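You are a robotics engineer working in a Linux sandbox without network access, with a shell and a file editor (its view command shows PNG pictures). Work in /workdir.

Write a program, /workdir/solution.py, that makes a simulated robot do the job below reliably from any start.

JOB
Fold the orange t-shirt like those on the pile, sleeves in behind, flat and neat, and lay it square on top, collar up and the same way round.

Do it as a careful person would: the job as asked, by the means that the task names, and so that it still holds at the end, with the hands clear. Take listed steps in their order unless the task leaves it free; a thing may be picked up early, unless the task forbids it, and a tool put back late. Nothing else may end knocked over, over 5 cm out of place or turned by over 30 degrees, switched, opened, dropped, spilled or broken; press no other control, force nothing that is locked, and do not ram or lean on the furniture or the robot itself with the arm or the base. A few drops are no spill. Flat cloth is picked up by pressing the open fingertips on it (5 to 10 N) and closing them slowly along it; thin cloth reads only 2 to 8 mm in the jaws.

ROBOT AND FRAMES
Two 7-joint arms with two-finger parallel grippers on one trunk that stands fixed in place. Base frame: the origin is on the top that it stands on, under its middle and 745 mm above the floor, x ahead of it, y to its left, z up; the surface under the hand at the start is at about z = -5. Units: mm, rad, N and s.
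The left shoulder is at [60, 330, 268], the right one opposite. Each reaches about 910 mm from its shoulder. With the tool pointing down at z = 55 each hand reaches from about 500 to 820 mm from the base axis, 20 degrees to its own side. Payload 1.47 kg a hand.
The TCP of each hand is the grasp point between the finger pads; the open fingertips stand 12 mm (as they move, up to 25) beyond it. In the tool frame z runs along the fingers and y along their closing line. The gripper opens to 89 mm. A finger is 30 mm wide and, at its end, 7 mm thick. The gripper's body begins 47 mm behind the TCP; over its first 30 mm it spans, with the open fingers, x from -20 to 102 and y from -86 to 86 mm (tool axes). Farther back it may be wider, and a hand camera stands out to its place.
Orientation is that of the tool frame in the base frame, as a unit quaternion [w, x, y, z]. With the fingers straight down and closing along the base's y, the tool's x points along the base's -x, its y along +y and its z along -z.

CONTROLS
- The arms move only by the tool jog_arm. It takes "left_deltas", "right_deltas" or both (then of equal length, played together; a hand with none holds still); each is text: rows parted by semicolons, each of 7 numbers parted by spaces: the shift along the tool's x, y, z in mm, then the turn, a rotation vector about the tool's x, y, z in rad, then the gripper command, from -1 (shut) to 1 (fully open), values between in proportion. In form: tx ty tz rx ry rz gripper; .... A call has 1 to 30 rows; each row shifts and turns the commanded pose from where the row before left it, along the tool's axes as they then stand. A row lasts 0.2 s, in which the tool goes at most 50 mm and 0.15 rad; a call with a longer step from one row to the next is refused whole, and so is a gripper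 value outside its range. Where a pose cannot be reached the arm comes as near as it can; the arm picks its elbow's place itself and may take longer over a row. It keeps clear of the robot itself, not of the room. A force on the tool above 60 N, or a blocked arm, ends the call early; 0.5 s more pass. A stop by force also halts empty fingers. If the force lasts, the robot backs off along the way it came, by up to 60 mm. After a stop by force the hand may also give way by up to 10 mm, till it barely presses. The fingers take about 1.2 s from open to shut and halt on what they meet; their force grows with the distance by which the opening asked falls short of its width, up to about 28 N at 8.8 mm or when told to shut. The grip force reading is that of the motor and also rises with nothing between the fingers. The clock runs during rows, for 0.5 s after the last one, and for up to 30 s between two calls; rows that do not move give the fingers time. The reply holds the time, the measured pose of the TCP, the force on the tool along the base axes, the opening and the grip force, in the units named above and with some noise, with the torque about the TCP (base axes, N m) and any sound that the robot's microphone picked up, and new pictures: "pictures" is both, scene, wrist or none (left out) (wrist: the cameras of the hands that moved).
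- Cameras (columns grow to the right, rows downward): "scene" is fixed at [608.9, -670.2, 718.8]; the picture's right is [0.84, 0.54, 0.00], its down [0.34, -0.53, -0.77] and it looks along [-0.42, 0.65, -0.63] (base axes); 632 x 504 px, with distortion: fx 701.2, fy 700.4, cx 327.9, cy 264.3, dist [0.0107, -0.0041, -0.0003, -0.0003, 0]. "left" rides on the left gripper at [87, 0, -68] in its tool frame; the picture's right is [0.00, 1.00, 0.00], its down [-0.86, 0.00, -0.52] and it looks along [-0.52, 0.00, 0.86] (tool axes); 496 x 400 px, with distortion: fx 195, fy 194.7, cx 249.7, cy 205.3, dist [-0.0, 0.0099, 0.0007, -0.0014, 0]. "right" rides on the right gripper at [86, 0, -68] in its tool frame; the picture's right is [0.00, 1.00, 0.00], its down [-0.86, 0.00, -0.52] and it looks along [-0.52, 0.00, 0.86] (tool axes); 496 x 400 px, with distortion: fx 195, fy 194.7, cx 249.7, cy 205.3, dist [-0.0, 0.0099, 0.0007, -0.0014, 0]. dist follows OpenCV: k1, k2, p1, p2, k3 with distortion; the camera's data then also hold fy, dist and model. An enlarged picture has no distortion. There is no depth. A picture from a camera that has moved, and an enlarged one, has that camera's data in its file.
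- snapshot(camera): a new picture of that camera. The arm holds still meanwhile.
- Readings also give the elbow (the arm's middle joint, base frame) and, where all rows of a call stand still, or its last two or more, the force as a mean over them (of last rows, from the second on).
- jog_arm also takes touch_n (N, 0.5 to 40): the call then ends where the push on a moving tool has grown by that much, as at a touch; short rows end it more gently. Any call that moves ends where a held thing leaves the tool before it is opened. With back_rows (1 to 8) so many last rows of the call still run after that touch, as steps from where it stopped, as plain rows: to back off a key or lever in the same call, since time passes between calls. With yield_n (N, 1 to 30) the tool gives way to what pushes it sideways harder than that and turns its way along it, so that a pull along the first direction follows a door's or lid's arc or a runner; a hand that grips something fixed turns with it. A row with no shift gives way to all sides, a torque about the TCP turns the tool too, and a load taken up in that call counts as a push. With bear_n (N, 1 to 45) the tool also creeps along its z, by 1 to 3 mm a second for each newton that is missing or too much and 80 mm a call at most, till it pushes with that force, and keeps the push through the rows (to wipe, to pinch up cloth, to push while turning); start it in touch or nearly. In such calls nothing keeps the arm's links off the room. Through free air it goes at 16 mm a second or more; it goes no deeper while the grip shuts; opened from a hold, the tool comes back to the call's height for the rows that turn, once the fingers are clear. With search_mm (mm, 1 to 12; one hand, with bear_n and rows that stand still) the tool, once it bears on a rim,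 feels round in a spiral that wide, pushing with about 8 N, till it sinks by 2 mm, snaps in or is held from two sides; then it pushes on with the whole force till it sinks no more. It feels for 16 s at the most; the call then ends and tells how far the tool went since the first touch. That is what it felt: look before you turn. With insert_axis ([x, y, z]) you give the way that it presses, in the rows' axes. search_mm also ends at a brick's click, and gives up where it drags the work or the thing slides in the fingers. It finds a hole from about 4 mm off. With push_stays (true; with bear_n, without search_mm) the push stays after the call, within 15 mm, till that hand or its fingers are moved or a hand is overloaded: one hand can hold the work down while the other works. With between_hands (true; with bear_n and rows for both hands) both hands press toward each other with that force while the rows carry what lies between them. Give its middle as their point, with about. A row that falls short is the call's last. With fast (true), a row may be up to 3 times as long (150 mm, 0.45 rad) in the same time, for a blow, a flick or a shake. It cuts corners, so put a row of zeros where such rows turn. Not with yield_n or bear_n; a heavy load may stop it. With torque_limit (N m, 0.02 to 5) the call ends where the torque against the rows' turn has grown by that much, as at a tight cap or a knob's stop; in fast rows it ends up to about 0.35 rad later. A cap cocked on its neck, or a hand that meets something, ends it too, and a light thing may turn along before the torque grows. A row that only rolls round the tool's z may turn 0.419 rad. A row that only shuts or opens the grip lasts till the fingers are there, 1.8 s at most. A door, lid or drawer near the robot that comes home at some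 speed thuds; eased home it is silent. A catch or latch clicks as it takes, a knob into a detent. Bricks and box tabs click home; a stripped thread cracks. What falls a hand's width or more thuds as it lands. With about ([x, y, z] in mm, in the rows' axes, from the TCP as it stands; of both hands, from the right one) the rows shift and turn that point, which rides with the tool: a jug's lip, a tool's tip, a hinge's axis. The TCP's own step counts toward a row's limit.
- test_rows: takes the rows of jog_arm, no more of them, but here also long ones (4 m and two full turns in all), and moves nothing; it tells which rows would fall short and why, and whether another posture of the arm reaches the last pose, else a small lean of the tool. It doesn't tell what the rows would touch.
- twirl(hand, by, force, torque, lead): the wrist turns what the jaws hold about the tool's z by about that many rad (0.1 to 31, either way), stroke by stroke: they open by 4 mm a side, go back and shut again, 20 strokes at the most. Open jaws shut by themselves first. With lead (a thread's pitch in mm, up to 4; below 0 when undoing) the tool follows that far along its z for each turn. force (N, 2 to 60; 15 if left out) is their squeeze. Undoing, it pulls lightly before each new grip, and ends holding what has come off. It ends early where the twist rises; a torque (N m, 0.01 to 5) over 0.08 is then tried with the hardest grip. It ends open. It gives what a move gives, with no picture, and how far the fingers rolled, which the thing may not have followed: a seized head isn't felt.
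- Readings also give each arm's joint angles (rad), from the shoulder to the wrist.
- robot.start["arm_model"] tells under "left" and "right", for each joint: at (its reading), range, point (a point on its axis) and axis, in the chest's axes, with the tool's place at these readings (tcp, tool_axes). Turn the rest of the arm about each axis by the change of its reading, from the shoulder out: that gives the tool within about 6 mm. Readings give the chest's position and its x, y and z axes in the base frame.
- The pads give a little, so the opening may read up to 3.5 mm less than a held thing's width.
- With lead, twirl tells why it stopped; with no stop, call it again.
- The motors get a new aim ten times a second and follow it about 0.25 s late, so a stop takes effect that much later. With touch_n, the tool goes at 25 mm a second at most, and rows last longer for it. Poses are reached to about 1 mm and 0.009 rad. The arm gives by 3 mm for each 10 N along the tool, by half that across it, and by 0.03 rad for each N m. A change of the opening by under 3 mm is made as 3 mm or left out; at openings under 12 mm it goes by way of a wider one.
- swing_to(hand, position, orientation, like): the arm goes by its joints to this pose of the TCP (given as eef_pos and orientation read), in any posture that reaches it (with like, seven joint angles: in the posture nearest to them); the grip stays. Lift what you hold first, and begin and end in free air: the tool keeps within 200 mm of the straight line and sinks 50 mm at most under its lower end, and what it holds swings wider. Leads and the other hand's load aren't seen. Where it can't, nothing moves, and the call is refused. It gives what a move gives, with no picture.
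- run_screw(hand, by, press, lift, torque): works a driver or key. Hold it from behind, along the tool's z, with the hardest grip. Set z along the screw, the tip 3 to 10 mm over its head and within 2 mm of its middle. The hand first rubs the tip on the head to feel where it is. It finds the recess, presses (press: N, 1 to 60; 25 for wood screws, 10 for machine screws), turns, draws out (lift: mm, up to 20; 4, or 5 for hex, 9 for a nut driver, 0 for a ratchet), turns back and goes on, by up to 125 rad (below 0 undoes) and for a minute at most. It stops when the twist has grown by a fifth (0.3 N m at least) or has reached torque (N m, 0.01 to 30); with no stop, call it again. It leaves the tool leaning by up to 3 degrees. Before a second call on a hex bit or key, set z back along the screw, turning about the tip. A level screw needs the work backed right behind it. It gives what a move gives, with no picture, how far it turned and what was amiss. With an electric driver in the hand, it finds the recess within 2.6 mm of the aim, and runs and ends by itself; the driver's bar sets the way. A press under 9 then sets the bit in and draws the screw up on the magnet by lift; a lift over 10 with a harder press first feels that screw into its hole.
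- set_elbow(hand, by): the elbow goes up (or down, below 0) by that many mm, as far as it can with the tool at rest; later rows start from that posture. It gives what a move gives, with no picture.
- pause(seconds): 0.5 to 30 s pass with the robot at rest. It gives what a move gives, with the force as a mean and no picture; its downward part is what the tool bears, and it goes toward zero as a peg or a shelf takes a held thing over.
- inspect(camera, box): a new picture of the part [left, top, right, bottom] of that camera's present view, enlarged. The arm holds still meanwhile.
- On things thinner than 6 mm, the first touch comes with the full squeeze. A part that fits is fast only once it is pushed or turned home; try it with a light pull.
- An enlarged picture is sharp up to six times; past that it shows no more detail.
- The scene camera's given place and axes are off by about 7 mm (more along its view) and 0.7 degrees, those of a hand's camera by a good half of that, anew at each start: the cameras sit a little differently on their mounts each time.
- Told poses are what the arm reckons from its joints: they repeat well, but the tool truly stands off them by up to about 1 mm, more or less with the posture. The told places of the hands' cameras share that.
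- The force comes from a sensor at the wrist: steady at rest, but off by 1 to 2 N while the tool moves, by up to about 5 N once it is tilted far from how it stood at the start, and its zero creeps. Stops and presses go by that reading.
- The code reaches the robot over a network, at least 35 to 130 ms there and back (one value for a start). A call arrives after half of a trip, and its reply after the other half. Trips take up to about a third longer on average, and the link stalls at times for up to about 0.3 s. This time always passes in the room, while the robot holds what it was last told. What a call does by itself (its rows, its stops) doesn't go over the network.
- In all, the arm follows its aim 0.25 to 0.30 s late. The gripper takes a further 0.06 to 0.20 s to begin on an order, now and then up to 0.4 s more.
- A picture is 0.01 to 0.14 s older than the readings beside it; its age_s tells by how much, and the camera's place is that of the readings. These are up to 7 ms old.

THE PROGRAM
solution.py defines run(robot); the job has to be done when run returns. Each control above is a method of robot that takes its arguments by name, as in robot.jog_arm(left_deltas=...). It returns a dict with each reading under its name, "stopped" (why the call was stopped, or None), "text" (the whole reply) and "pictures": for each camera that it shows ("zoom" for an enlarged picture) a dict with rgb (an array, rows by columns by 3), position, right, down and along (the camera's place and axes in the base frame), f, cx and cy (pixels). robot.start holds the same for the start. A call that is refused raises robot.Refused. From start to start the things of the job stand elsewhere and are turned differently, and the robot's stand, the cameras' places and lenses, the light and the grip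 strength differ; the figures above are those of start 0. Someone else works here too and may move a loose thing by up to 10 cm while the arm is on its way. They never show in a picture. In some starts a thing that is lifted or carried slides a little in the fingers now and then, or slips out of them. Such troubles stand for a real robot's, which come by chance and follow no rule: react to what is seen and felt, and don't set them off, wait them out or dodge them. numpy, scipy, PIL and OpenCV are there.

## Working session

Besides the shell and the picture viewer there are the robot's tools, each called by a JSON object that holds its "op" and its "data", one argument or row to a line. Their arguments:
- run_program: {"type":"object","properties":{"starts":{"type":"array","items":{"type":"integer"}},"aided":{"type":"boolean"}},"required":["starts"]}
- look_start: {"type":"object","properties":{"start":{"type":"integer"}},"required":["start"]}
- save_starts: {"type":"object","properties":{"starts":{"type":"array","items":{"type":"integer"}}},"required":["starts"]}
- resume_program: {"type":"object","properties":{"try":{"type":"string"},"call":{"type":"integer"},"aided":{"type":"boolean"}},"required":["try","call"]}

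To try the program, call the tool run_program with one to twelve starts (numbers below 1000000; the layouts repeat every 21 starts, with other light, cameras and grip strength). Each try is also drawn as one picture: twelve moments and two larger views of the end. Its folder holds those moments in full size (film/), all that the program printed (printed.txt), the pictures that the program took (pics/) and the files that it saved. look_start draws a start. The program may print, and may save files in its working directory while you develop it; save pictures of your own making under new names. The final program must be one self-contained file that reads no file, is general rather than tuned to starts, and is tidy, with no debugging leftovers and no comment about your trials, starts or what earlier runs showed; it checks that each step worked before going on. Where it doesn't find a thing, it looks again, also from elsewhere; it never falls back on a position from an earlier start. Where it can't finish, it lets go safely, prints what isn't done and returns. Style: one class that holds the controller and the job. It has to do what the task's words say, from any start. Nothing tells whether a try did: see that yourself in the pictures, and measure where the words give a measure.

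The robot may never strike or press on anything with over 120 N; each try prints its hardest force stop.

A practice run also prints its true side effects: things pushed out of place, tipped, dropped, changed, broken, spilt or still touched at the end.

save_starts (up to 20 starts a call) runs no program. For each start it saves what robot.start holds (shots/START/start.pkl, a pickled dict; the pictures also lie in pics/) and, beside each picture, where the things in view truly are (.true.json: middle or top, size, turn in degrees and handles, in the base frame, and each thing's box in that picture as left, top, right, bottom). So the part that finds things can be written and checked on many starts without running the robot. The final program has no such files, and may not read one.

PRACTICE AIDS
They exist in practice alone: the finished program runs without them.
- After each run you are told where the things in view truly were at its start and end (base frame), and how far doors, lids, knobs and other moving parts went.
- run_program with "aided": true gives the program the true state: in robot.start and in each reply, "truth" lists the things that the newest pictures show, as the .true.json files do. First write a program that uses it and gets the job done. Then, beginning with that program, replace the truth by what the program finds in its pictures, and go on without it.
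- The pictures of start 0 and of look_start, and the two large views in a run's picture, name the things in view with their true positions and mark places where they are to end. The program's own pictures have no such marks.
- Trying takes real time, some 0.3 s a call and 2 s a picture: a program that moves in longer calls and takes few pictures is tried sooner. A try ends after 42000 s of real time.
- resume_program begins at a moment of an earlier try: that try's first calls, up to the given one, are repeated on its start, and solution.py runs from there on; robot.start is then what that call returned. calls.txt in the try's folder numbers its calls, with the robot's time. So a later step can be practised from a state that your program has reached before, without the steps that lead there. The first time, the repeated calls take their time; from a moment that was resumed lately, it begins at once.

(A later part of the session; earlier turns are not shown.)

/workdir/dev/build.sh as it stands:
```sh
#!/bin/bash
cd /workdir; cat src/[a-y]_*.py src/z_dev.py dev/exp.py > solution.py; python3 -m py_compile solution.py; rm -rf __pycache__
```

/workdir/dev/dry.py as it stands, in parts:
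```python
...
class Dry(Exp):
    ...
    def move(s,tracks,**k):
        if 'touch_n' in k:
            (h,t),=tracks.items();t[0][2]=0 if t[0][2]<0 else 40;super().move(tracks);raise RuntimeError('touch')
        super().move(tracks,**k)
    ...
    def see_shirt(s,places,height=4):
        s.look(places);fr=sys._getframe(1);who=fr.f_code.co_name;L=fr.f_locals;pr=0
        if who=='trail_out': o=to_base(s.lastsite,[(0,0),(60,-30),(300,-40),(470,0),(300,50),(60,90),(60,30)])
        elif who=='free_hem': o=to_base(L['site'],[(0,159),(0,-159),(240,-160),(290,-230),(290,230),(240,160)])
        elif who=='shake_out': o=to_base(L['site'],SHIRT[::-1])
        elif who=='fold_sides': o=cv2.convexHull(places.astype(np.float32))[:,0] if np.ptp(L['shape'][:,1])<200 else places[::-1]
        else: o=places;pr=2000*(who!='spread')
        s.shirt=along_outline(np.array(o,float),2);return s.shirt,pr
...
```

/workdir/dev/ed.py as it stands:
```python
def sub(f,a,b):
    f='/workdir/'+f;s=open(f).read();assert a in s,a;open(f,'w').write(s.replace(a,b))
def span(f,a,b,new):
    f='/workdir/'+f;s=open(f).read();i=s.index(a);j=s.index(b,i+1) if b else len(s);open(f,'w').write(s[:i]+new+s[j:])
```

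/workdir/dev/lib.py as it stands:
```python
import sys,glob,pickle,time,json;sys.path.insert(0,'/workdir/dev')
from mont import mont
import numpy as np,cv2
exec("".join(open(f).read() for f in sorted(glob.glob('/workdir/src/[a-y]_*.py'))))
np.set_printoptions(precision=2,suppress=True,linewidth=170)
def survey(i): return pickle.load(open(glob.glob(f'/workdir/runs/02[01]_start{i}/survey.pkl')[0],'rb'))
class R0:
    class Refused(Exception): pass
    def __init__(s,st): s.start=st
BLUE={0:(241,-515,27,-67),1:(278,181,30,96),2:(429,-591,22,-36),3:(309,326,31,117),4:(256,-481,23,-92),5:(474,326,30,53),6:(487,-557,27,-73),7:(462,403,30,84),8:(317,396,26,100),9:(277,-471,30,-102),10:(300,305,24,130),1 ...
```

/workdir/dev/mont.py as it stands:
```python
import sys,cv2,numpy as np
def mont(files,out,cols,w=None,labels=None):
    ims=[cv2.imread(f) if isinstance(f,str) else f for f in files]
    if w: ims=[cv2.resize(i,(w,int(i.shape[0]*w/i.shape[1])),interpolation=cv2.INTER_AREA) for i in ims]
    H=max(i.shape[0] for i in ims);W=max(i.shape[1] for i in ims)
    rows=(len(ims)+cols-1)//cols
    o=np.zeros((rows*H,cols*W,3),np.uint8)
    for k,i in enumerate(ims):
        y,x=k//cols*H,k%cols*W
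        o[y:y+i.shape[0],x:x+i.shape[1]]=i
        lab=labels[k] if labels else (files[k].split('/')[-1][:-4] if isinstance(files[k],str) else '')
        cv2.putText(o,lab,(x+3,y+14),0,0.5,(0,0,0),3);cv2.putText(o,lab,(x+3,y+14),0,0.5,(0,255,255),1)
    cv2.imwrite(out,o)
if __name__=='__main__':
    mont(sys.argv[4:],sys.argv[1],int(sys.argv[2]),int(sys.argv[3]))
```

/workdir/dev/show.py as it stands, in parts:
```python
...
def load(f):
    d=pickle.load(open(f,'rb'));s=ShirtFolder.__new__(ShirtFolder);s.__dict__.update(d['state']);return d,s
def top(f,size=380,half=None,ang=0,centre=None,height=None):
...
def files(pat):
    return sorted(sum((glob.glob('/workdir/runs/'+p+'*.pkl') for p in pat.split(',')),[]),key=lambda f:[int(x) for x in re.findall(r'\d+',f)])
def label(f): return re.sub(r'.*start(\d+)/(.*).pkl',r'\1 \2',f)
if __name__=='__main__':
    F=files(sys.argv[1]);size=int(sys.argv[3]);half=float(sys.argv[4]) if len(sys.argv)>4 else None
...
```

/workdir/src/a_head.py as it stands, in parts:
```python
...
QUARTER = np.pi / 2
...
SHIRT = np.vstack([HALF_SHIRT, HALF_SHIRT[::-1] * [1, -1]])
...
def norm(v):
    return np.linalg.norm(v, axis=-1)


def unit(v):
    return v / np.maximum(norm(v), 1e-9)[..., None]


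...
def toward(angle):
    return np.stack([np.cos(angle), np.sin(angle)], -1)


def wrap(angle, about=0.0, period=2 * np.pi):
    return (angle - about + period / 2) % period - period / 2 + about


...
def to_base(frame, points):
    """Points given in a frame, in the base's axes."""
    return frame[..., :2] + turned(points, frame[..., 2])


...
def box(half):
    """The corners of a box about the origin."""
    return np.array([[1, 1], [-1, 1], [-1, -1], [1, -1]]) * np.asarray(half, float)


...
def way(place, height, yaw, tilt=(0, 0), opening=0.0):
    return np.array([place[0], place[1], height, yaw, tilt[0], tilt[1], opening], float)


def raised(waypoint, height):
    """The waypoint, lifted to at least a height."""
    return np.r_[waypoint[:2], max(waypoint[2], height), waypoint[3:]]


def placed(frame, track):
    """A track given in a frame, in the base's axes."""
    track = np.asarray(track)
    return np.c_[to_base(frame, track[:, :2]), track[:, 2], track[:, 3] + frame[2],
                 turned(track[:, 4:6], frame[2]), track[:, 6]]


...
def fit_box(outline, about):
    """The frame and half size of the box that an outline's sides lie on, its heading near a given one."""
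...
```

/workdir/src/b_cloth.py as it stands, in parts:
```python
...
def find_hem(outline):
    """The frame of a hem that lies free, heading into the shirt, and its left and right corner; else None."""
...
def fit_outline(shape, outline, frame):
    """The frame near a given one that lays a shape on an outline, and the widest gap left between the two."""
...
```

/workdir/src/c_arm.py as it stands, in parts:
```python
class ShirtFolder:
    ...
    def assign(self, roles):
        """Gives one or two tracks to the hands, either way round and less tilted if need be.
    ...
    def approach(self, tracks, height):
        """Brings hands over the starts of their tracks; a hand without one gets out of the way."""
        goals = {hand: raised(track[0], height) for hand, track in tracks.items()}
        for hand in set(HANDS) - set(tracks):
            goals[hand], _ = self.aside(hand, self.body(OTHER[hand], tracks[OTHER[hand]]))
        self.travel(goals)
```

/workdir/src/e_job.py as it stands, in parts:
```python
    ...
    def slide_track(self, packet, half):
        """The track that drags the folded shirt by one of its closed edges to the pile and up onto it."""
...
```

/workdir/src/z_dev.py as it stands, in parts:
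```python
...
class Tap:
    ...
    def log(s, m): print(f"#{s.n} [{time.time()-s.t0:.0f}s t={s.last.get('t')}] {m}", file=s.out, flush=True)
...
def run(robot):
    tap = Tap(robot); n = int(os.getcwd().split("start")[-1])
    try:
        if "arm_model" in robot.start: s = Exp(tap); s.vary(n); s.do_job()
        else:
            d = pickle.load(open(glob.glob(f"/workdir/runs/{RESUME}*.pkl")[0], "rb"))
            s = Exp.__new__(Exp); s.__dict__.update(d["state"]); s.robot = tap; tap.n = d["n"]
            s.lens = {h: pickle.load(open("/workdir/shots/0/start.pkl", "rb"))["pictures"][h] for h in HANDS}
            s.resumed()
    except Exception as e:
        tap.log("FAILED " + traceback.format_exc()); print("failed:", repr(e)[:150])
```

View /workdir/dev/m.png

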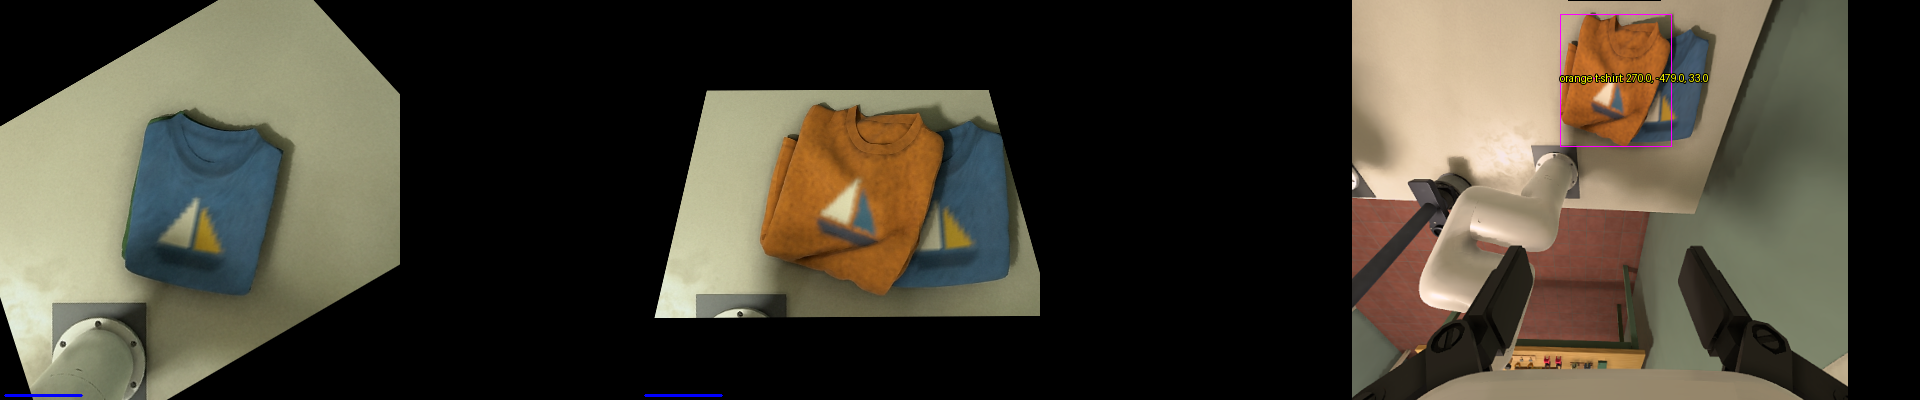

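```bash
cd /workdir && ls runs/01[4-7]_start0/*.pkl; for r in 015 016 017; do sed -n '/^def go/,$p' runs/${r}_start0/solution.py | tail -22; echo ------; done
```

```text
runs/014_start0/d_cross.pkl
runs/016_start0/e_end.pkl
runs/017_start0/e_end.pkl
def go(b,robot):
    b.z0=z0=-5
    ax=np.array([1,0.]); lat=np.array([0,1.]); x0,y0=354,-5
    h="right"; pc=np.array([241,-515,27.]); pd=dirv(np.radians(23)); zt=37
    g=np.array([x0+10,y0])
    b.move(right=[W(g,120,-1.57,(0,0),60),W(z=z0+8)]); b.log("low")
    b.move(right=[W()]*5+[W(grip=0)],bear_n=8); b.log("packet")
    b.move(right=[W(g+ax*25,z0+100),W(g+ax*100,z0+180),W(g+ax*160,z0+230),W([450,-100,300],yaw=-0.4)],pictures="scene",step=30); b.log("hang")
    b.move(right=[W(pc[:2]+pd*115,zt+240,-1.57+ang(pd))]); b.log("carried")
    b.move(right=[W(pc[:2]+pd*110,zt+185),W(pc[:2]+pd*30,zt+140)],step=30,pictures="both")
    b.move(right=[W(pc[:2]-pd*45,zt+75,tilt=pd*0.2),W(pc[:2]-pd*80,zt+16,tilt=pd*0.4)],step=30,pictures="both")
    b.move(right=[W(grip=40),W(pc[:2]-pd*110,zt+60),W(z=200)],step=30); b.log("placed")
    b.move(right=W([380,-450,330],yaw=-0.5,tilt=(0,0)))
    b.move(right=W(pc[:2]+b.radial(h,pc)*40,330,b.az(h,pc),b.radial(h,pc)*0.2,89))
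    pic=b.call("snapshot",camera=h); u,v=project(pic["pictures"][h],pc)
    r=b.call("inspect",camera=h,box=[int(max(0,u-110)),int(max(0,v-100)),int(u+110),int(v+100)]); r["z0"]=zt; b.save("e_end",r); b.log("end "+str(tstr(pic)))
------
def go(b,robot):
    b.z0=z0=-5
    h="right"; J=lambda m:b.log(m+str(b.last["right_joint angles"]))
    J("start")
    c=np.array([354,-100.]); d=dirv(0.75)
    g=c+d*20
    b.move(right=[W(g,120,0.75-1.57,(0,0),60),W(z=z0+12)]); J("low")
    b.move(right=[W()]*5+[W(grip=0)],bear_n=8,pictures="wrist"); J("packet")
    b.move(right=[W(g+d*25,z0+100),W(g+d*100,z0+200),W(g+d*180,z0+290),W([480,-50,330])],pictures="both",step=30); J("hang")
    e=np.array([540,60.])
    b.move(right=[W(e,z0+255),W(e-d*90,z0+200)],step=30,pictures="both")
    b.move(right=[W(e-d*200,z0+100,tilt=d*0.2),W(e-d*260,z0+20,tilt=d*0.4)],step=30,pictures="both"); J("laid")
    b.move(right=[W(grip=40),W(e-d*290,z0+60),W(z=200)],step=30); J("placed")
    b.top("left",[450,0],"e_end",half=200,H=380)
------
def go(b,robot):
    b.z0=z0=-5
    J=lambda m:b.log(m+str(b.last["right_joint angles"]))
    ax=np.array([1,0.]); lat=np.array([0,1.]); x0,y0=354,-5
    h="right"; pc=np.array([241,-515,27.]); pd=dirv(np.radians(23)); zt=37
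    g=np.array([x0+16,y0])
    b.swing(h,W(g,200,1.57,(0,0),80)); J("swung")
    b.move(right=[W(z=z0+6)]); J("low")
    b.move(right=[W()]*5+[W(grip=0)],bear_n=8); J("packet")
    b.move(right=[W(g+ax*25,z0+100),W(g+ax*100,z0+180),W(g+ax*160,z0+230),W([450,-100,300],yaw=-0.4)],pictures="scene",step=30); J("hang")
    b.move(right=[W(pc[:2]+pd*100,zt+240,-1.57+ang(pd))]); J("carried")
    b.move(right=[W(pc[:2]+pd*100,zt+200),W(pc[:2]+pd*70,zt+165),W(pc[:2]+pd*20,zt+125)],step=30,pictures="wrist")
    b.move(right=[W(pc[:2]-pd*35,zt+70,tilt=pd*0.2),W(pc[:2]-pd*70,zt+16,tilt=pd*0.4)],step=30,pictures="wrist"); J("down")
    b.move(right=[W(grip=50),W(pc[:2]-pd*90,zt+60),W(z=200)],step=30); J("placed")
    b.move(right=W([380,-450,330],yaw=-0.5,tilt=(0,0)))
    b.move(right=W(pc[:2]+b.radial(h,pc)*40,330,b.az(h,pc),b.radial(h,pc)*0.2,89))
    pic=b.call("snapshot",camera=h); u,v=project(pic["pictures"][h],pc)
    r=b.call("inspect",camera=h,box=[int(max(0,u-110)),int(max(0,v-100)),int(u+110),int(v+100)]); r["z0"]=zt; b.save("e_end",r); b.log("end "+str(tstr(pic)))
------
```

```bash
cd /workdir && ls runs/01[4-8]_start0/pics/*.png | tr '\n' ' '; python3 dev/mont.py dev/m.png 5 400 $(ls runs/014_start0/pics/*zoom.png | tail -1) runs/016_start0/pics/*.png runs/017_start0/pics/*.png runs/018_start0/pics/*.png
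```

```text
runs/014_start0/pics/053_left.png runs/014_start0/pics/053_right.png runs/014_start0/pics/054_left.png runs/014_start0/pics/054_right.png runs/014_start0/pics/060_left.png runs/014_start0/pics/061_zoom.png runs/014_start0/pics/065_right.png runs/014_start0/pics/066_right.png runs/014_start0/pics/068_left.png runs/014_start0/pics/068_right.png runs/014_start0/pics/068_scene.png runs/015_start0/pics/068_scene.png runs/015_start0/pics/070_right.png runs/015_start0/pics/070_scene.png runs/015_start0/pics/071_right.png runs/015_start0/pics/071_scene.png runs/016_start0/pics/066_right.png runs/016_start0/pics/068_right.png runs/016_start0/pics/068_scene.png runs/016_start0/pics/069_right.png runs/016_start0/pics/069_scene.png runs/016_start0/pics/070_right.png runs/016_start0/pics/070_scene.png runs/016_start0/pics/073_left.png runs/016_start0/pics/074_zoom.png runs/017_start0/pics/069_scene.png runs/017_start0/pics/071_right.png runs/017_start0/pics/072_right.png runs/017_start0/pics/077_right.png runs/017_start0/pics/078_zoom.png runs/018_start0/pics/070_right.png runs/018_start0/pics/070_scene.png runs/018_start0/pics/071_right.png runs/018_start0/pics/071_scene.png runs/018_start0/pics/072_right.png runs/018_start0/pics/073_right.png runs/018_start0/pics/078_right.png runs/018_start0/pics/079_zoom.png 
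```

View /workdir/dev/m.png

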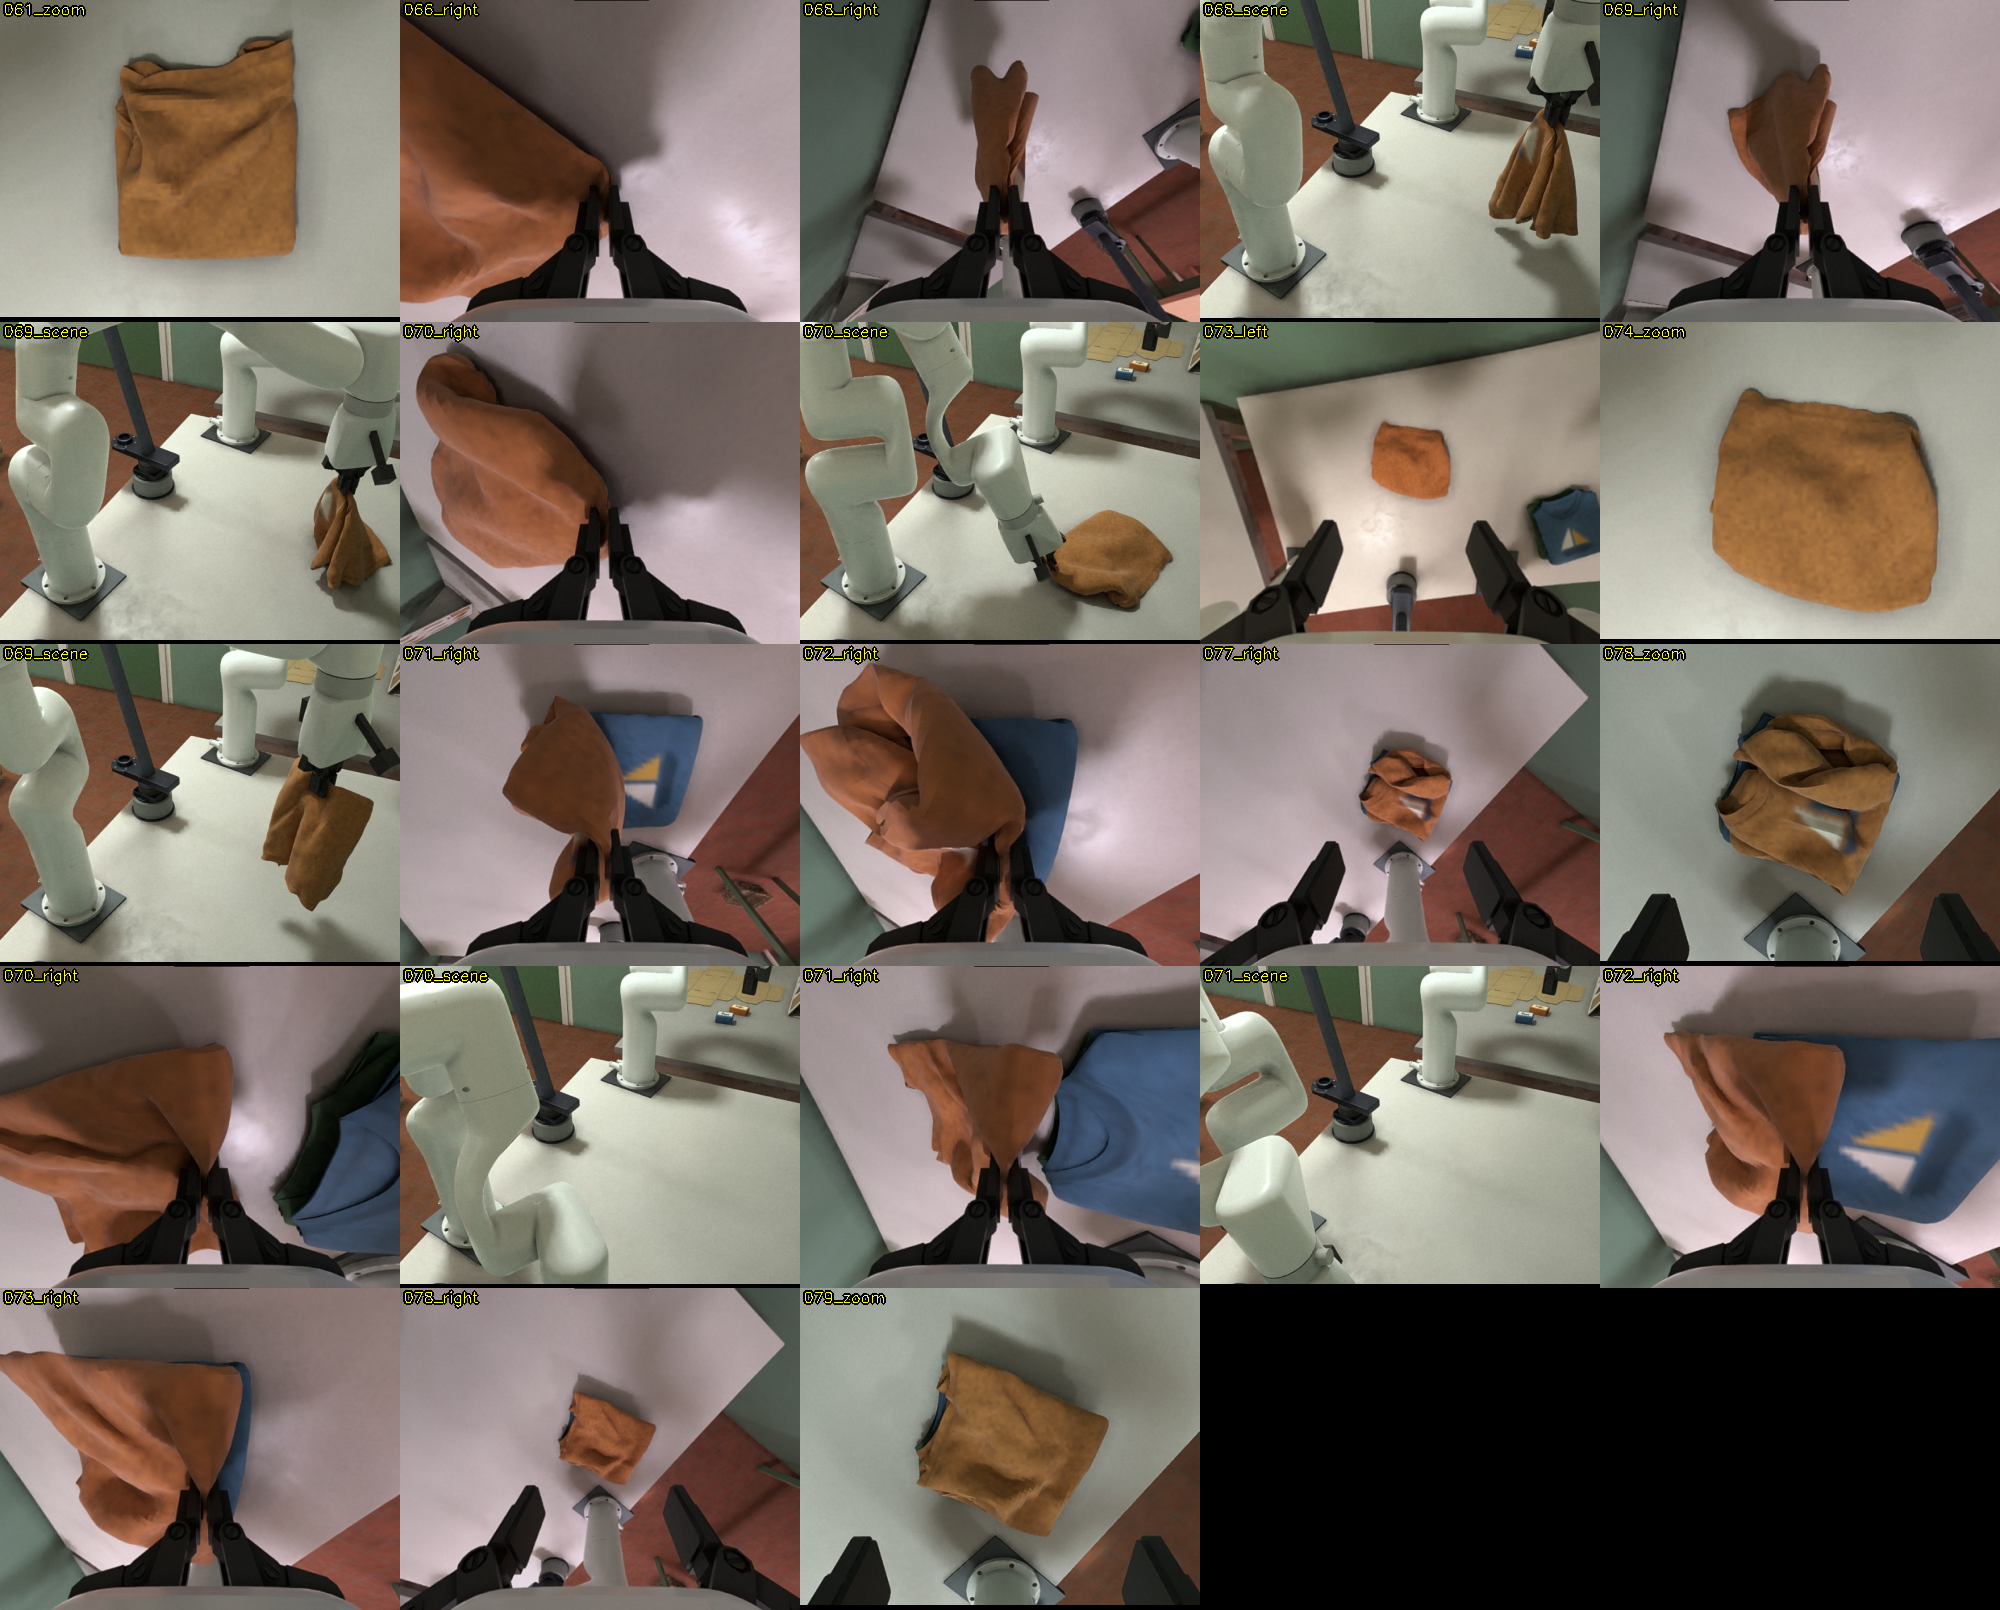

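```bash
cd /workdir && python3 - <<'EOF'
import sys;sys.path.insert(0,'dev')
from ed import *
sub('src/z_dev.py','{RESUME}','{RESUME[n]}')
sub('src/z_dev.py','s.resumed()','s.resumed(n)')
EOF
cp dev/exp.py dev/exp024.py
cat > dev/exp.py <<'EOF'
RESUME = {4: "023_start4/09", 30: "024_start30/11", 21: "023_start21/09", 25: "024_start25/05", 9: "024_start9/05", 51: "024_start51/05"}
def scoop(edge, out, yaw, tilt, widest=62, deep=14):
    track = []
    for share in np.linspace(0, 1, 8):
        o = widest + (20 - widest) * share
        short = 55 - np.sqrt(55 ** 2 - (o / 2 - 8.6) ** 2)
        inward = -10 + (10 + deep) * share + o / 2 * np.cos(tilt) + short * np.sin(tilt)
        height = max((o / 2 + 6) * np.sin(tilt), 9 - o / 2 * np.sin(tilt)) - short * np.cos(tilt)
        track.append(way(edge - inward * out, height, yaw, -tilt * out, o))
    return track + [np.r_[track[-1][:6], 0]]
class Exp(Dev):
    def resumed(s, n):
        if n in (25, 9, 51): return s.brush(n)
        packet, half = fit_box(s.shirt, {4: .9, 30: .9, 21: -.95}[n])
        if n == 21:
            turn = wrap(s.pile[2] - packet[2]) - .4
            _, tr = s.assign([np.array([way(packet, 16, packet[2] + QUARTER, opening=89), way(packet, 16, packet[2] + QUARTER + turn, opening=89)])])
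            s.approach(tr, 100); (h, t), = tr.items()
            s.move({h: t[:1]}); s.move({h: [t[0]] * 6 + [t[1]]}, bear_n=4)
            outline, _ = s.see_shirt(s.shirt, 14); s.robot.log(f"{packet} {turn}"); packet, half = fit_box(outline, packet[2] + .7 * turn); s.robot.log(f"{packet}")
        tilt, hs = {4: (.35, (45, 35)), 30: (.25, (70, 70)), 21: (.55, (70, 70))}[n]
        t = s.slide_track(packet, half); m = len(t)
        out = unit(t[0, :2] - packet[:2]); sc = scoop(t[0, :2] + 6 * out, out, t[0, 3], tilt)
        t[m - 4:, :2] += 12 * unit(t[m - 4, :2] - s.pile[:2])
        t[m - 6:m - 4, 2] += np.array(hs) - (45, 35); t[1:m - 6, 2] = 30
        _, tr = s.assign([np.vstack([sc, t[1:]])]); (h, t), = tr.items()
        s.approach(tr, 100); s.move({h: [raised(t[0], 45), t[0]]}, pictures="wrist")
        s.move({h: t[1:5]}, pictures="wrist"); s.move({h: t[5:9]}, pictures="wrist")
        s.move({h: t[9:-5]}, step=35, pictures="wrist"); s.move({h: t[-5:-4]}, step=30, pictures="wrist"); s.move({h: t[-4:-3]}, step=30, pictures="wrist")
        s.move({h: t[-3:]})
        s.see_shirt(to_base(s.pile, box(s.pile_half + 40)), s.pile_height + 10)
    def brush(s, n):
        hem, _ = find_hem(s.shirt); shirt, gap = fit_outline(SHIRT, s.shirt, hem)
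        for hs, tilt in {25: [((7, 7), 0), ((4, 4), 0)], 9: [((7, 7), .4), ((4, 4), .4)], 51: [((10, 6), -.4), ((4, 4), -.4)]}[n]:
            roles = [placed(shirt, [way((330, 105 * side), z, 0, (0, tilt * side)), way((295, 265 * side), z, 0, (0, tilt * side)), way((290, 280 * side), 60, 0, (0, tilt * side))]) for side, z in zip((1, -1), hs)]
            room, tr = s.assign(roles); s.robot.log(f"room {room}")
            s.approach(tr, 100); s.move({h: [raised(t[0], 25), t[0]] for h, t in tr.items()}); s.move({h: t[1:] for h, t in tr.items()}, step=20)
            outline, _ = s.see_shirt(to_base(shirt, SHIRT)); shirt, gap = fit_outline(SHIRT, outline, shirt)
EOF
bash dev/build.sh; grep -h "LOOK 05" runs/024_start{25,9,51}/log.txt | cut -c1-40
```

```text
#40 [1197s t=None] LOOK 05_shake_out z=-
#39 [1108s t=None] LOOK 05_shake_out z=-
#39 [1184s t=None] LOOK 05_shake_out z=-
```

{"op": "resume_program", "data": {
  "try": "023_start4",
  "call": 66,
  "aided": true
}}

```text
start 4: the program ran to its end; ended at 185 s after 0 calls; force stops 0; side effects: none; picture: runs/025_start4/film.png
truly, at the start (base frame, mm): orange t-shirt middle [266.0, -110.0, 18.0], its own corners (two of the hem, then the upper outer ends) [[285.0, -113.0, -7.0], [241.0, -63.0, -7.0], [212.0, -32.0, -3.0], [345.0, -170.0, -7.0]], the middle of its top edge [244.0, 3.0, -6.0], 24% lying open; folded blue t-shirt middle [256.0, -481.0, 23.0], turned -92.0 degrees; folded green t-shirt middle [267.0, -477.0, 2.0], turned -95.0 degrees
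truly, at the end (base frame, mm): orange t-shirt middle [449.0, 103.0, 6.0], its own corners (two of the hem, then the upper outer ends) [[472.0, 188.0, 1.0], [522.0, 150.0, 0.0], [496.0, 65.0, 1.0], [393.0, 108.0, 4.0]], the middle of its top edge [520.0, 191.0, -6.0], 29% lying open
failed: KeyError('left')
```

{"op": "resume_program", "data": {
  "try": "024_start9",
  "call": 39,
  "aided": true
}}

```text
start 9: the program ran to its end; ended at 120 s after 0 calls; force stops 0; side effects: none; picture: runs/026_start9/film.png
truly, at the start (base frame, mm): orange t-shirt middle [240.0, -14.0, 24.0], its own corners (two of the hem, then the upper outer ends) [[258.0, -7.0, 0.0], [195.0, 14.0, 0.0], [154.0, 26.0, 4.0], [339.0, -25.0, 0.0]], the middle of its top edge [164.0, 72.0, 0.0], 24% lying open; folded blue t-shirt middle [277.0, -471.0, 30.0], turned -102.0 degrees; folded green t-shirt middle [287.0, -474.0, 9.0], turned -105.0 degrees
truly, at the end (base frame, mm): orange t-shirt middle [374.0, 10.0, 4.0], its own corners (two of the hem, then the upper outer ends) [[371.0, 281.0, 12.0], [623.0, 105.0, 10.0], [445.0, -194.0, 13.0], [194.0, 17.0, 25.0]], the middle of its top edge [268.0, -151.0, 3.0], 91% lying open
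failed: KeyError('left')
```

```bash
cd /workdir; ls -l --time-style=full-iso runs/02[56]*/{solution.py,log.txt}; cat runs/02[56]*/log.txt | cut -c1-200
```

```text
-rw-r--r-- 1 agent agent   404 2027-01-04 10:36:02.515934056 +0000 runs/025_start4/log.txt
-rw-r--r-- 1 agent agent 58921 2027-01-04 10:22:49.622958776 +0000 runs/025_start4/solution.py
-rw-r--r-- 1 agent agent   404 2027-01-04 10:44:29.850967419 +0000 runs/026_start9/log.txt
-rw-r--r-- 1 agent agent 58921 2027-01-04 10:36:31.930947261 +0000 runs/026_start9/solution.py
#0 [0s t=185.1] FAILED Traceback (most recent call last):
  File "solution.py", line 1032, in run
    if "arm_model" in robot.start: s = Exp(tap); s.vary(n); s.do_job()
                                       ~~~^^^^^
  File "solution.py", line 380, in __init__
    self.lens = {hand: robot.start["pictures"][hand] for hand in HANDS}
                       ~~~~~~~~~~~~~~~~~~~~~~~^^^^^^
KeyError: 'left'

#0 [0s t=119.9] FAILED Traceback (most recent call last):
  File "solution.py", line 1032, in run
    if "arm_model" in robot.start: s = Exp(tap); s.vary(n); s.do_job()
                                       ~~~^^^^^
  File "solution.py", line 380, in __init__
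    self.lens = {hand: robot.start["pictures"][hand] for hand in HANDS}
                       ~~~~~~~~~~~~~~~~~~~~~~~^^^^^^
KeyError: 'left'
```

```bash
cd /workdir && sed -i 's/if "arm_model" in robot.start:/if robot.start["t"] == 0:/' src/z_dev.py && bash dev/build.sh
```

```text
(no output)
```

{"op": "resume_program", "data": {
  "try": "023_start4",
  "call": 66,
  "aided": true
}}

```text
start 4: the program ran to its end; ended at 214 s after 11 calls; force stops 0; side effects: none; picture: runs/027_start4/film.png
truly, at the start (base frame, mm): orange t-shirt middle [266.0, -110.0, 18.0], its own corners (two of the hem, then the upper outer ends) [[285.0, -113.0, -7.0], [241.0, -63.0, -7.0], [212.0, -32.0, -3.0], [345.0, -170.0, -7.0]], the middle of its top edge [244.0, 3.0, -6.0], 24% lying open; folded blue t-shirt middle [256.0, -481.0, 23.0], turned -92.0 degrees; folded green t-shirt middle [267.0, -477.0, 2.0], turned -95.0 degrees
truly, at the end (base frame, mm): orange t-shirt middle [249.0, -496.0, 47.0], its own corners (two of the hem, then the upper outer ends) [[335.0, -464.0, 42.0], [328.0, -535.0, 44.0], [239.0, -554.0, 43.0], [226.0, -436.0, 45.0]], the middle of its top edge [365.0, -517.0, 35.0], 30% lying open
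```

{"op": "resume_program", "data": {
  "try": "024_start9",
  "call": 39,
  "aided": true
}}

```text
start 9: the program ran to its end; ended at 150 s after 13 calls; force stops 0; side effects: none; picture: runs/028_start9/film.png
truly, at the start (base frame, mm): orange t-shirt middle [240.0, -14.0, 24.0], its own corners (two of the hem, then the upper outer ends) [[258.0, -7.0, 0.0], [195.0, 14.0, 0.0], [154.0, 26.0, 4.0], [339.0, -25.0, 0.0]], the middle of its top edge [164.0, 72.0, 0.0], 24% lying open; folded blue t-shirt middle [277.0, -471.0, 30.0], turned -102.0 degrees; folded green t-shirt middle [287.0, -474.0, 9.0], turned -105.0 degrees
truly, at the end (base frame, mm): orange t-shirt middle [366.0, 22.0, 4.0], its own corners (two of the hem, then the upper outer ends) [[344.0, 297.0, 0.0], [607.0, 135.0, 12.0], [448.0, -179.0, 13.0], [192.0, 18.0, 25.0]], the middle of its top edge [268.0, -147.0, 4.0], 91% lying open
```

```bash
cd /workdir; cat runs/02[78]*/log.txt | sed 's/j3=[^ ]* j5=[^ ]* //g' | cut -c1-200; python3 dev/mont.py dev/m.png 5 400 runs/027*/pics/*.png runs/028*/pics/*.png
```

```text
#67 [4s t=190.9]   move<travel<approach  388 167 436 o=88.7 F=0 -0 0 j7=-0.1 | 525 58 114 o=61.6 F=0 0 -0 j7=-0.5
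#68 [9s t=192.1]   move<resumed<run  388 167 437 o=88.7 F=0 -0 0 j7=-0.1 | 525 60 24 o=61.6 F=0 -2 4 j7=-0.6
#69 [40s t=194.3]   move<resumed<run  388 167 437 o=88.7 F=0 -0 0 j7=-0.1 | 524 60 23 o=37.6 F=-0 -0 2 j7=-0.5
#70 [104s t=197.4]   move<resumed<run  388 167 437 o=88.7 F=0 -0 0 j7=-0.1 | 525 63 23 o=6.8 F=0 1 7 j7=-0.6
#71 [226s t=203.3]   move<resumed<run  388 167 436 o=88.7 F=0 -0 0 j7=-0.1 | 257 -378 100 o=6.5 F=0 0 -1 j7=-0.2
#72 [260s t=205.3]   move<resumed<run  388 167 436 o=88.7 F=0 -0 0 j7=-0.1 | 255 -458 92 o=6.5 F=0 1 -0 j7=-0.4
#73 [287s t=206.7]   move<resumed<run  388 167 436 o=88.7 F=0 -0 0 j7=-0.1 | 251 -580 73 o=6.5 F=0 1 -0 j7=-0.7
#74 [310s t=208.9]   move<resumed<run  388 167 436 o=88.7 F=0 -0 0 j7=-0.1 | 249 -594 143 o=43.6 F=0 0 -0 j7=-0.7
#75 [313s t=211.7]   move<travel<approach  388 167 436 o=88.7 F=0 -0 0 j7=-0.1 | 188 -517 486 o=88.4 F=0 0 -0 j7=-0.9
#76 [314s t=213.4]   straighten<look<look  388 167 436 o=88.7 F=0 -0 0 j7=-0.1 | 188 -517 485 o=88.4 F=0 0 -0 j7=-1.4
#77 [315s t=None] LOOK 10_resumed z=-8.5 own=[[335, -464, 42], [328, -535, 44], [239, -554, 43], [226, -436, 45]] neck=[365, -517, 35] open=0.3 top=77.0
#39 [0s t=119.9] room 19.699260987983976
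#40 [4s t=125.1]   move<travel<approach  357 133 122 o=0.0 F=0 0 0 j7=1.4 | 500 -11 123 o=0.0 F=-0 0 0 j7=-0.3
#41 [10s t=126.5]   move<brush<resumed  356 133 30 o=0.0 F=-0 0 0 j7=1.5 | 500 -8 30 o=0.0 F=-0 0 -0 j7=-0.3
#42 [31s t=129.7]   move<brush<resumed  205 225 83 o=0.0 F=-0 0 0 j7=1.4 | 596 -160 84 o=0.0 F=-0 0 0 j7=-0.7
#43 [33s t=133.9]   move<travel<approach  202 231 443 o=88.8 F=0 0 -0 j7=1.3 | 309 -84 493 o=88.8 F=-0 0 0 j7=-0.1
#44 [35s t=None] LOOK 06_brush z=-1.8 own=[[368, 287, 7], [622, 107, 10], [444, -193, 13], [194, 17, 25]] neck=[267, -149, 3] open=0.91 top=41.0
#45 [36s t=136.1]   move<travel<approach  201 230 443 o=88.8 F=0 0 0 j7=1.4 | 344 -42 494 o=88.8 F=-0 0 0 j7=-0.2
#46 [37s t=137.4]   straighten<look<look  201 230 443 o=88.8 F=-0 -0 0 j7=1.4 | 343 -42 494 o=88.8 F=-0 0 -0 j7=-0.3
#47 [38s t=None] LOOK 07_brush z=-1.8 own=[[368, 287, 7], [622, 107, 10], [444, -193, 13], [194, 17, 25]] neck=[267, -149, 3] open=0.91 top=41.0
#47 [38s t=None] room 8.138791337862813
#48 [40s t=140.8]   move<travel<approach  395 186 123 o=0.0 F=-0 0 0 j7=1.3 | 542 48 123 o=0.0 F=0 0 -0 j7=0.1
#49 [47s t=142.1]   move<brush<resumed  394 186 27 o=0.0 F=-0 0 0 j7=1.3 | 541 48 27 o=0.0 F=-0 1 0 j7=0.1
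#50 [76s t=146.0]   move<brush<resumed  245 277 82 o=0.0 F=0 0 -0 j7=1.2 | 640 -102 82 o=0.0 F=-0 0 -0 j7=-0.2
#51 [78s t=149.8]   move<travel<approach  239 279 443 o=88.8 F=0 0 -0 j7=1.2 | 352 -35 493 o=88.8 F=-0 0 -0 j7=-0.3
#52 [79s t=None] LOOK 08_brush z=-1.8 own=[[344, 297, 0], [607, 135, 12], [448, -179, 13], [192, 18, 25]] neck=[268, -147, 4] open=0.91 top=41.0
```

View /workdir/dev/m.png

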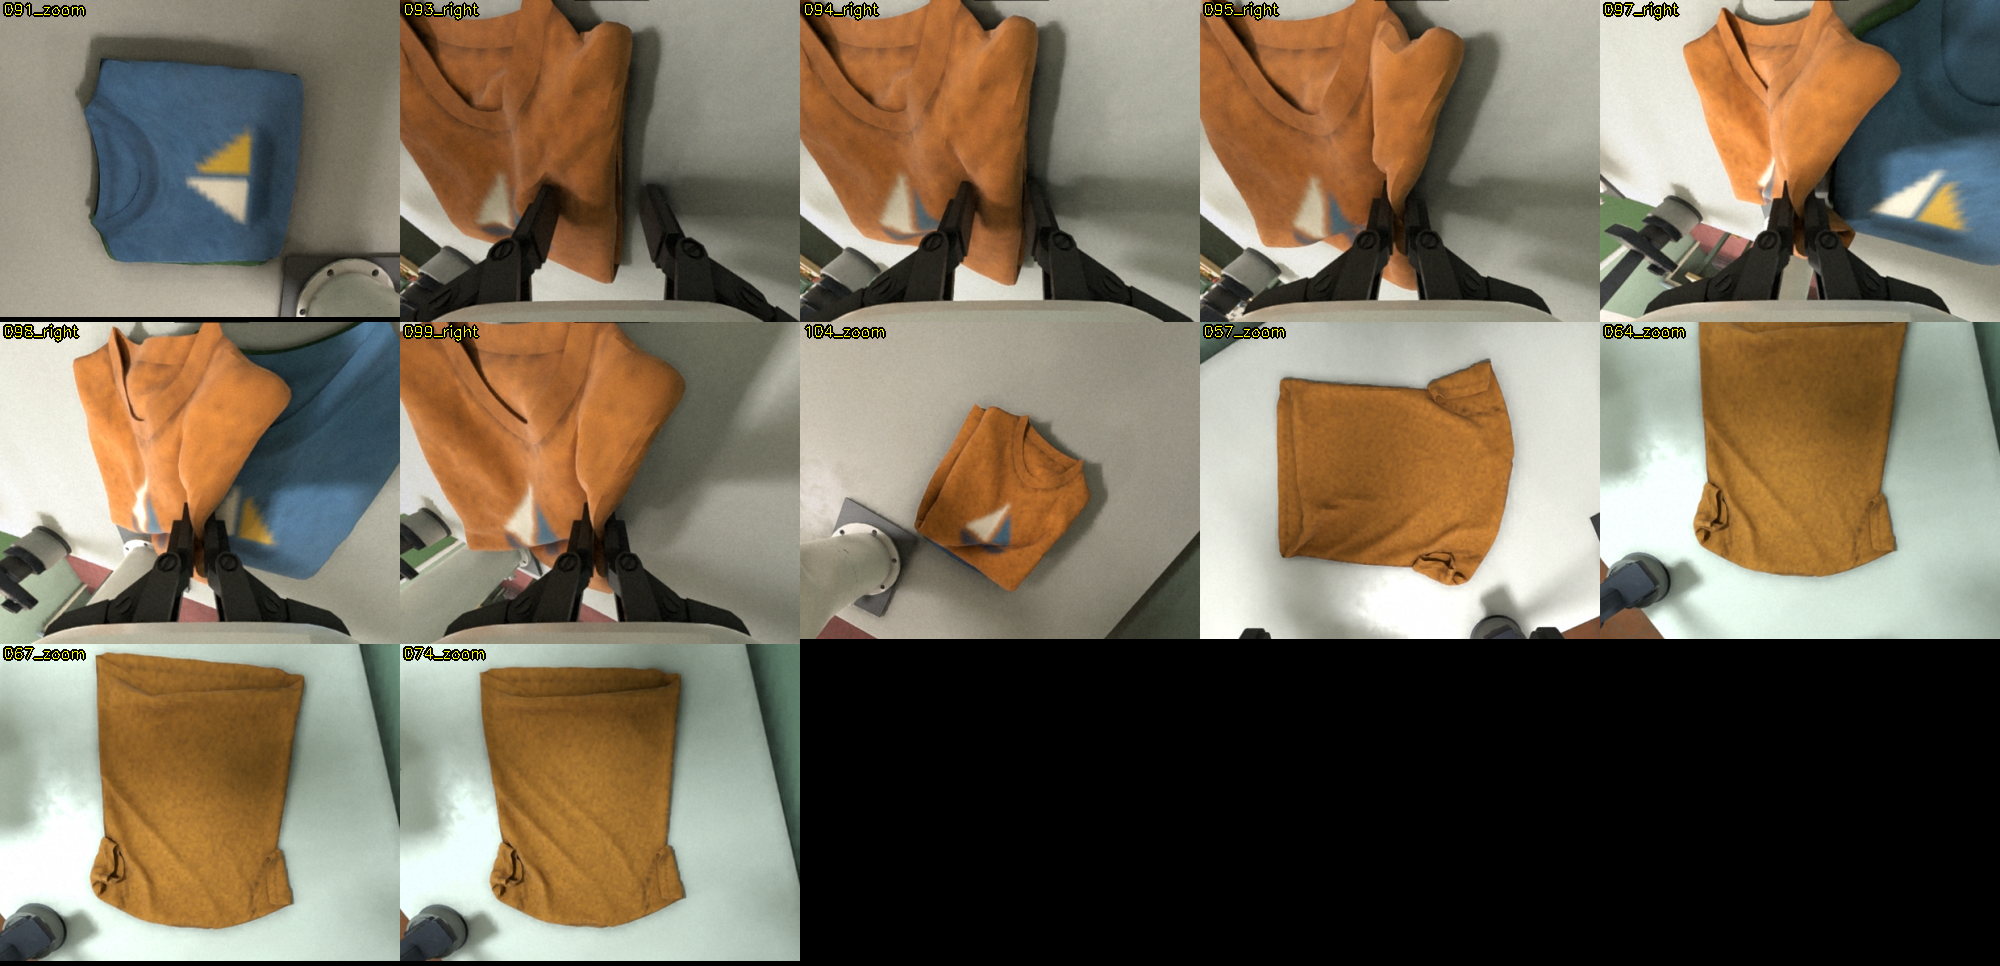

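```bash
cd /workdir && python3 - <<'EOF'
import sys;sys.path.insert(0,'dev')
from ed import *
sub('dev/exp.py','hem, _ = find_hem(s.shirt); shirt','hem = np.array([497, 193, -2.17]); shirt')
span('dev/exp.py','        tilt, hs = {','    def brush','''        tilt, hs = .55, (55, 50)
        t = s.slide_track(packet, half); m = len(t)
        out = unit(t[0, :2] - packet[:2]); sc = scoop(t[0, :2] + 6 * out, out, t[0, 3], tilt, 56, 22)
        o2 = unit(t[m - 4, :2] - s.pile[:2])
        un = np.array(scoop(t[m - 4, :2] + 24 * o2, o2, t[-1, 3], tilt, 56, 22))[::-1]; un[:, 2] += s.pile_height + 1
        t[m - 6:m - 4, 2] += np.array(hs) - (45, 35); t[1:m - 6, 2] = 25
        t[:, 4:6] = -tilt * toward(t[:, 3] - QUARTER)
        room, tr = s.assign([np.vstack([sc, t[1:m - 4], un, raised(un[-1], 130)])]); (h, t), = tr.items(); s.robot.log(f"{room} {norm(t[0,4:6])} {s.pile_height}")
        s.approach(tr, 100); s.move({h: [raised(t[0], 45), *t[:9]]}, pictures="wrist")
        s.move({h: t[9:-11]}, step=42, pictures="wrist"); s.move({h: t[-11:-9]}, step=30, pictures="wrist")
        s.move({h: t[-9:]})
        s.see_shirt(to_base(s.pile, box(s.pile_half + 10)), s.pile_height + 10)
''')
EOF
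bash dev/build.sh
cat > dev/fin.py <<'EOF'
"""final views in the pile's true frame"""
import sys;sys.path.insert(0,'/workdir/dev')
from show import *
def fin(f,size=400):
    n=int(re.findall(r'start(\d+)',f)[0]);b=BLUE[n%21];fr=np.r_[b[:2],np.radians(b[3]+90)]
    im,px,d,s=top(f,size,170,fr[2],fr[:2],55)
    cv2.polylines(im,[px(to_base(fr,box((114.5,94.5))))],True,(255,255,255),1)
    for t in d['truth'] or []:
        if t['name'].startswith('orange'): cv2.putText(im,f"th {t['top_z']-b[2]-10.5:.0f} {t.get('size')}",(100,size-8),0,.5,(0,0,0),1)
    return im
if __name__=='__main__':
    F=files(sys.argv[1]);mont([fin(f) for f in F]+[cv2.resize(cv2.imread(g),(400,320)) for g in sys.argv[2:]],'/workdir/dev/m.png',5,labels=[f.split('/')[-2][:4]+label(f) for f in F]+[g[5:] for g in sys.argv[2:]])
EOF
```

```text
(no output)
```

{"op": "resume_program", "data": {
  "try": "023_start4",
  "call": 66,
  "aided": true
}}

```text
start 4: the program ran to its end; ended at 210 s after 8 calls; force stops 0; side effects: none; picture: runs/029_start4/film.png
truly, at the start (base frame, mm): orange t-shirt middle [266.0, -110.0, 18.0], its own corners (two of the hem, then the upper outer ends) [[285.0, -113.0, -7.0], [241.0, -63.0, -7.0], [212.0, -32.0, -3.0], [345.0, -170.0, -7.0]], the middle of its top edge [244.0, 3.0, -6.0], 24% lying open; folded blue t-shirt middle [256.0, -481.0, 23.0], turned -92.0 degrees; folded green t-shirt middle [267.0, -477.0, 2.0], turned -95.0 degrees
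truly, at the end (base frame, mm): orange t-shirt middle [250.0, -467.0, 43.0], its own corners (two of the hem, then the upper outer ends) [[335.0, -430.0, 44.0], [329.0, -501.0, 44.0], [241.0, -521.0, 44.0], [225.0, -408.0, 37.0]], the middle of its top edge [365.0, -488.0, 35.0], 29% lying open
```

{"op": "resume_program", "data": {
  "try": "024_start9",
  "call": 39,
  "aided": true
}}

```text
start 9: the program ran to its end; ended at 120 s after 0 calls; force stops 0; side effects: none; picture: runs/030_start9/film.png
truly, at the start (base frame, mm): orange t-shirt middle [240.0, -14.0, 24.0], its own corners (two of the hem, then the upper outer ends) [[258.0, -7.0, 0.0], [195.0, 14.0, 0.0], [154.0, 26.0, 4.0], [339.0, -25.0, 0.0]], the middle of its top edge [164.0, 72.0, 0.0], 24% lying open; folded blue t-shirt middle [277.0, -471.0, 30.0], turned -102.0 degrees; folded green t-shirt middle [287.0, -474.0, 9.0], turned -105.0 degrees
truly, at the end (base frame, mm): orange t-shirt middle [374.0, 10.0, 4.0], its own corners (two of the hem, then the upper outer ends) [[371.0, 281.0, 12.0], [623.0, 105.0, 10.0], [445.0, -194.0, 13.0], [194.0, 17.0, 25.0]], the middle of its top edge [268.0, -151.0, 3.0], 91% lying open
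failed: RuntimeError('there is no free way for the arms')
```

```bash
cd /workdir; cat runs/029*/log.txt runs/030*/log.txt| sed 's/j3=[^ ]* j5=[^ ]* //g' | cut -c1-200 | grep -v -E "travel|straighten"; python3 dev/fin.py 023_start4/10,027*/10,029*/10 runs/029*/pics/*right.png runs/030*/pics/*.png; python3 -c "
import pickle,glob;print(pickle.load(open(glob.glob('runs/029*/10*pkl')[0],'rb'))['truth'])"
```

```text
#66 [0s t=185.1] 26.822303097646007 0.33 42.40039809153625
#68 [39s t=193.8]   move<resumed<run  388 167 437 o=88.7 F=0 0 0 j7=-0.1 | 517 66 26 o=6.8 F=1 -0 3 j7=-0.5
#69 [106s t=198.7]   move<resumed<run  388 167 437 o=88.7 F=0 -0 0 j7=-0.1 | 258 -378 113 o=6.5 F=0 0 -0 j7=-0.5
#70 [141s t=200.7]   move<resumed<run  388 167 437 o=88.7 F=0 -0 0 j7=-0.1 | 251 -559 66 o=6.5 F=0 2 2 j7=-1.1
#71 [174s t=204.1]   move<resumed<run  388 167 437 o=88.7 F=0 -0 0 j7=-0.1 | 251 -573 145 o=56.0 F=0 0 -0 j7=-1.0
#74 [179s t=None] LOOK 10_resumed z=-8.5 own=[[335, -430, 44], [329, -501, 44], [241, -521, 44], [225, -408, 37]] neck=[365, -488, 35] open=0.29 top=68.0
#39 [0s t=119.9] room -25.490497063466748
#39 [0s t=119.9] FAILED Traceback (most recent call last):
  File "solution.py", line 1037, in run
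    s.resumed(n)
    ~~~~~~~~~^^^
  File "solution.py", line 1052, in resumed
    if n in (25, 9, 51): return s.brush(n)
                                ~~~~~~~^^^
  File "solution.py", line 1077, in brush
    s.approach(tr, 100); s.move({h: [raised(t[0], 25), t[0]] for h, t in tr.items()}); s.move({h: t[1:] for h, t in tr.items()}, step=20)
    ~~~~~~~~~~^^^^^^^^^
  File "solution.py", line 624, in approach
    ~~~~~~~~~~~^^^^^^^
    raise RuntimeError("there is no free way for the arms")
RuntimeError: there is no free way for the arms

[{'name': 'orange t-shirt', 'centre': [250.0, -467.0, 43.0], 'corners': [[155.0, -552.0, 44.0], [342.0, -579.0, 42.0], [352.0, -377.0, 8.0], [166.0, -369.0, 36.0]], 'top_z': 68.0, 'own_corners': [[335.0, -430.0, 44.0], [329.0, -501.0, 44.0], [241.0, -521.0, 44.0], [225.0, -408.0, 37.0]], 'lies_open': 0.29, 'neck': [365.0, -488.0, 35.0]}]
```

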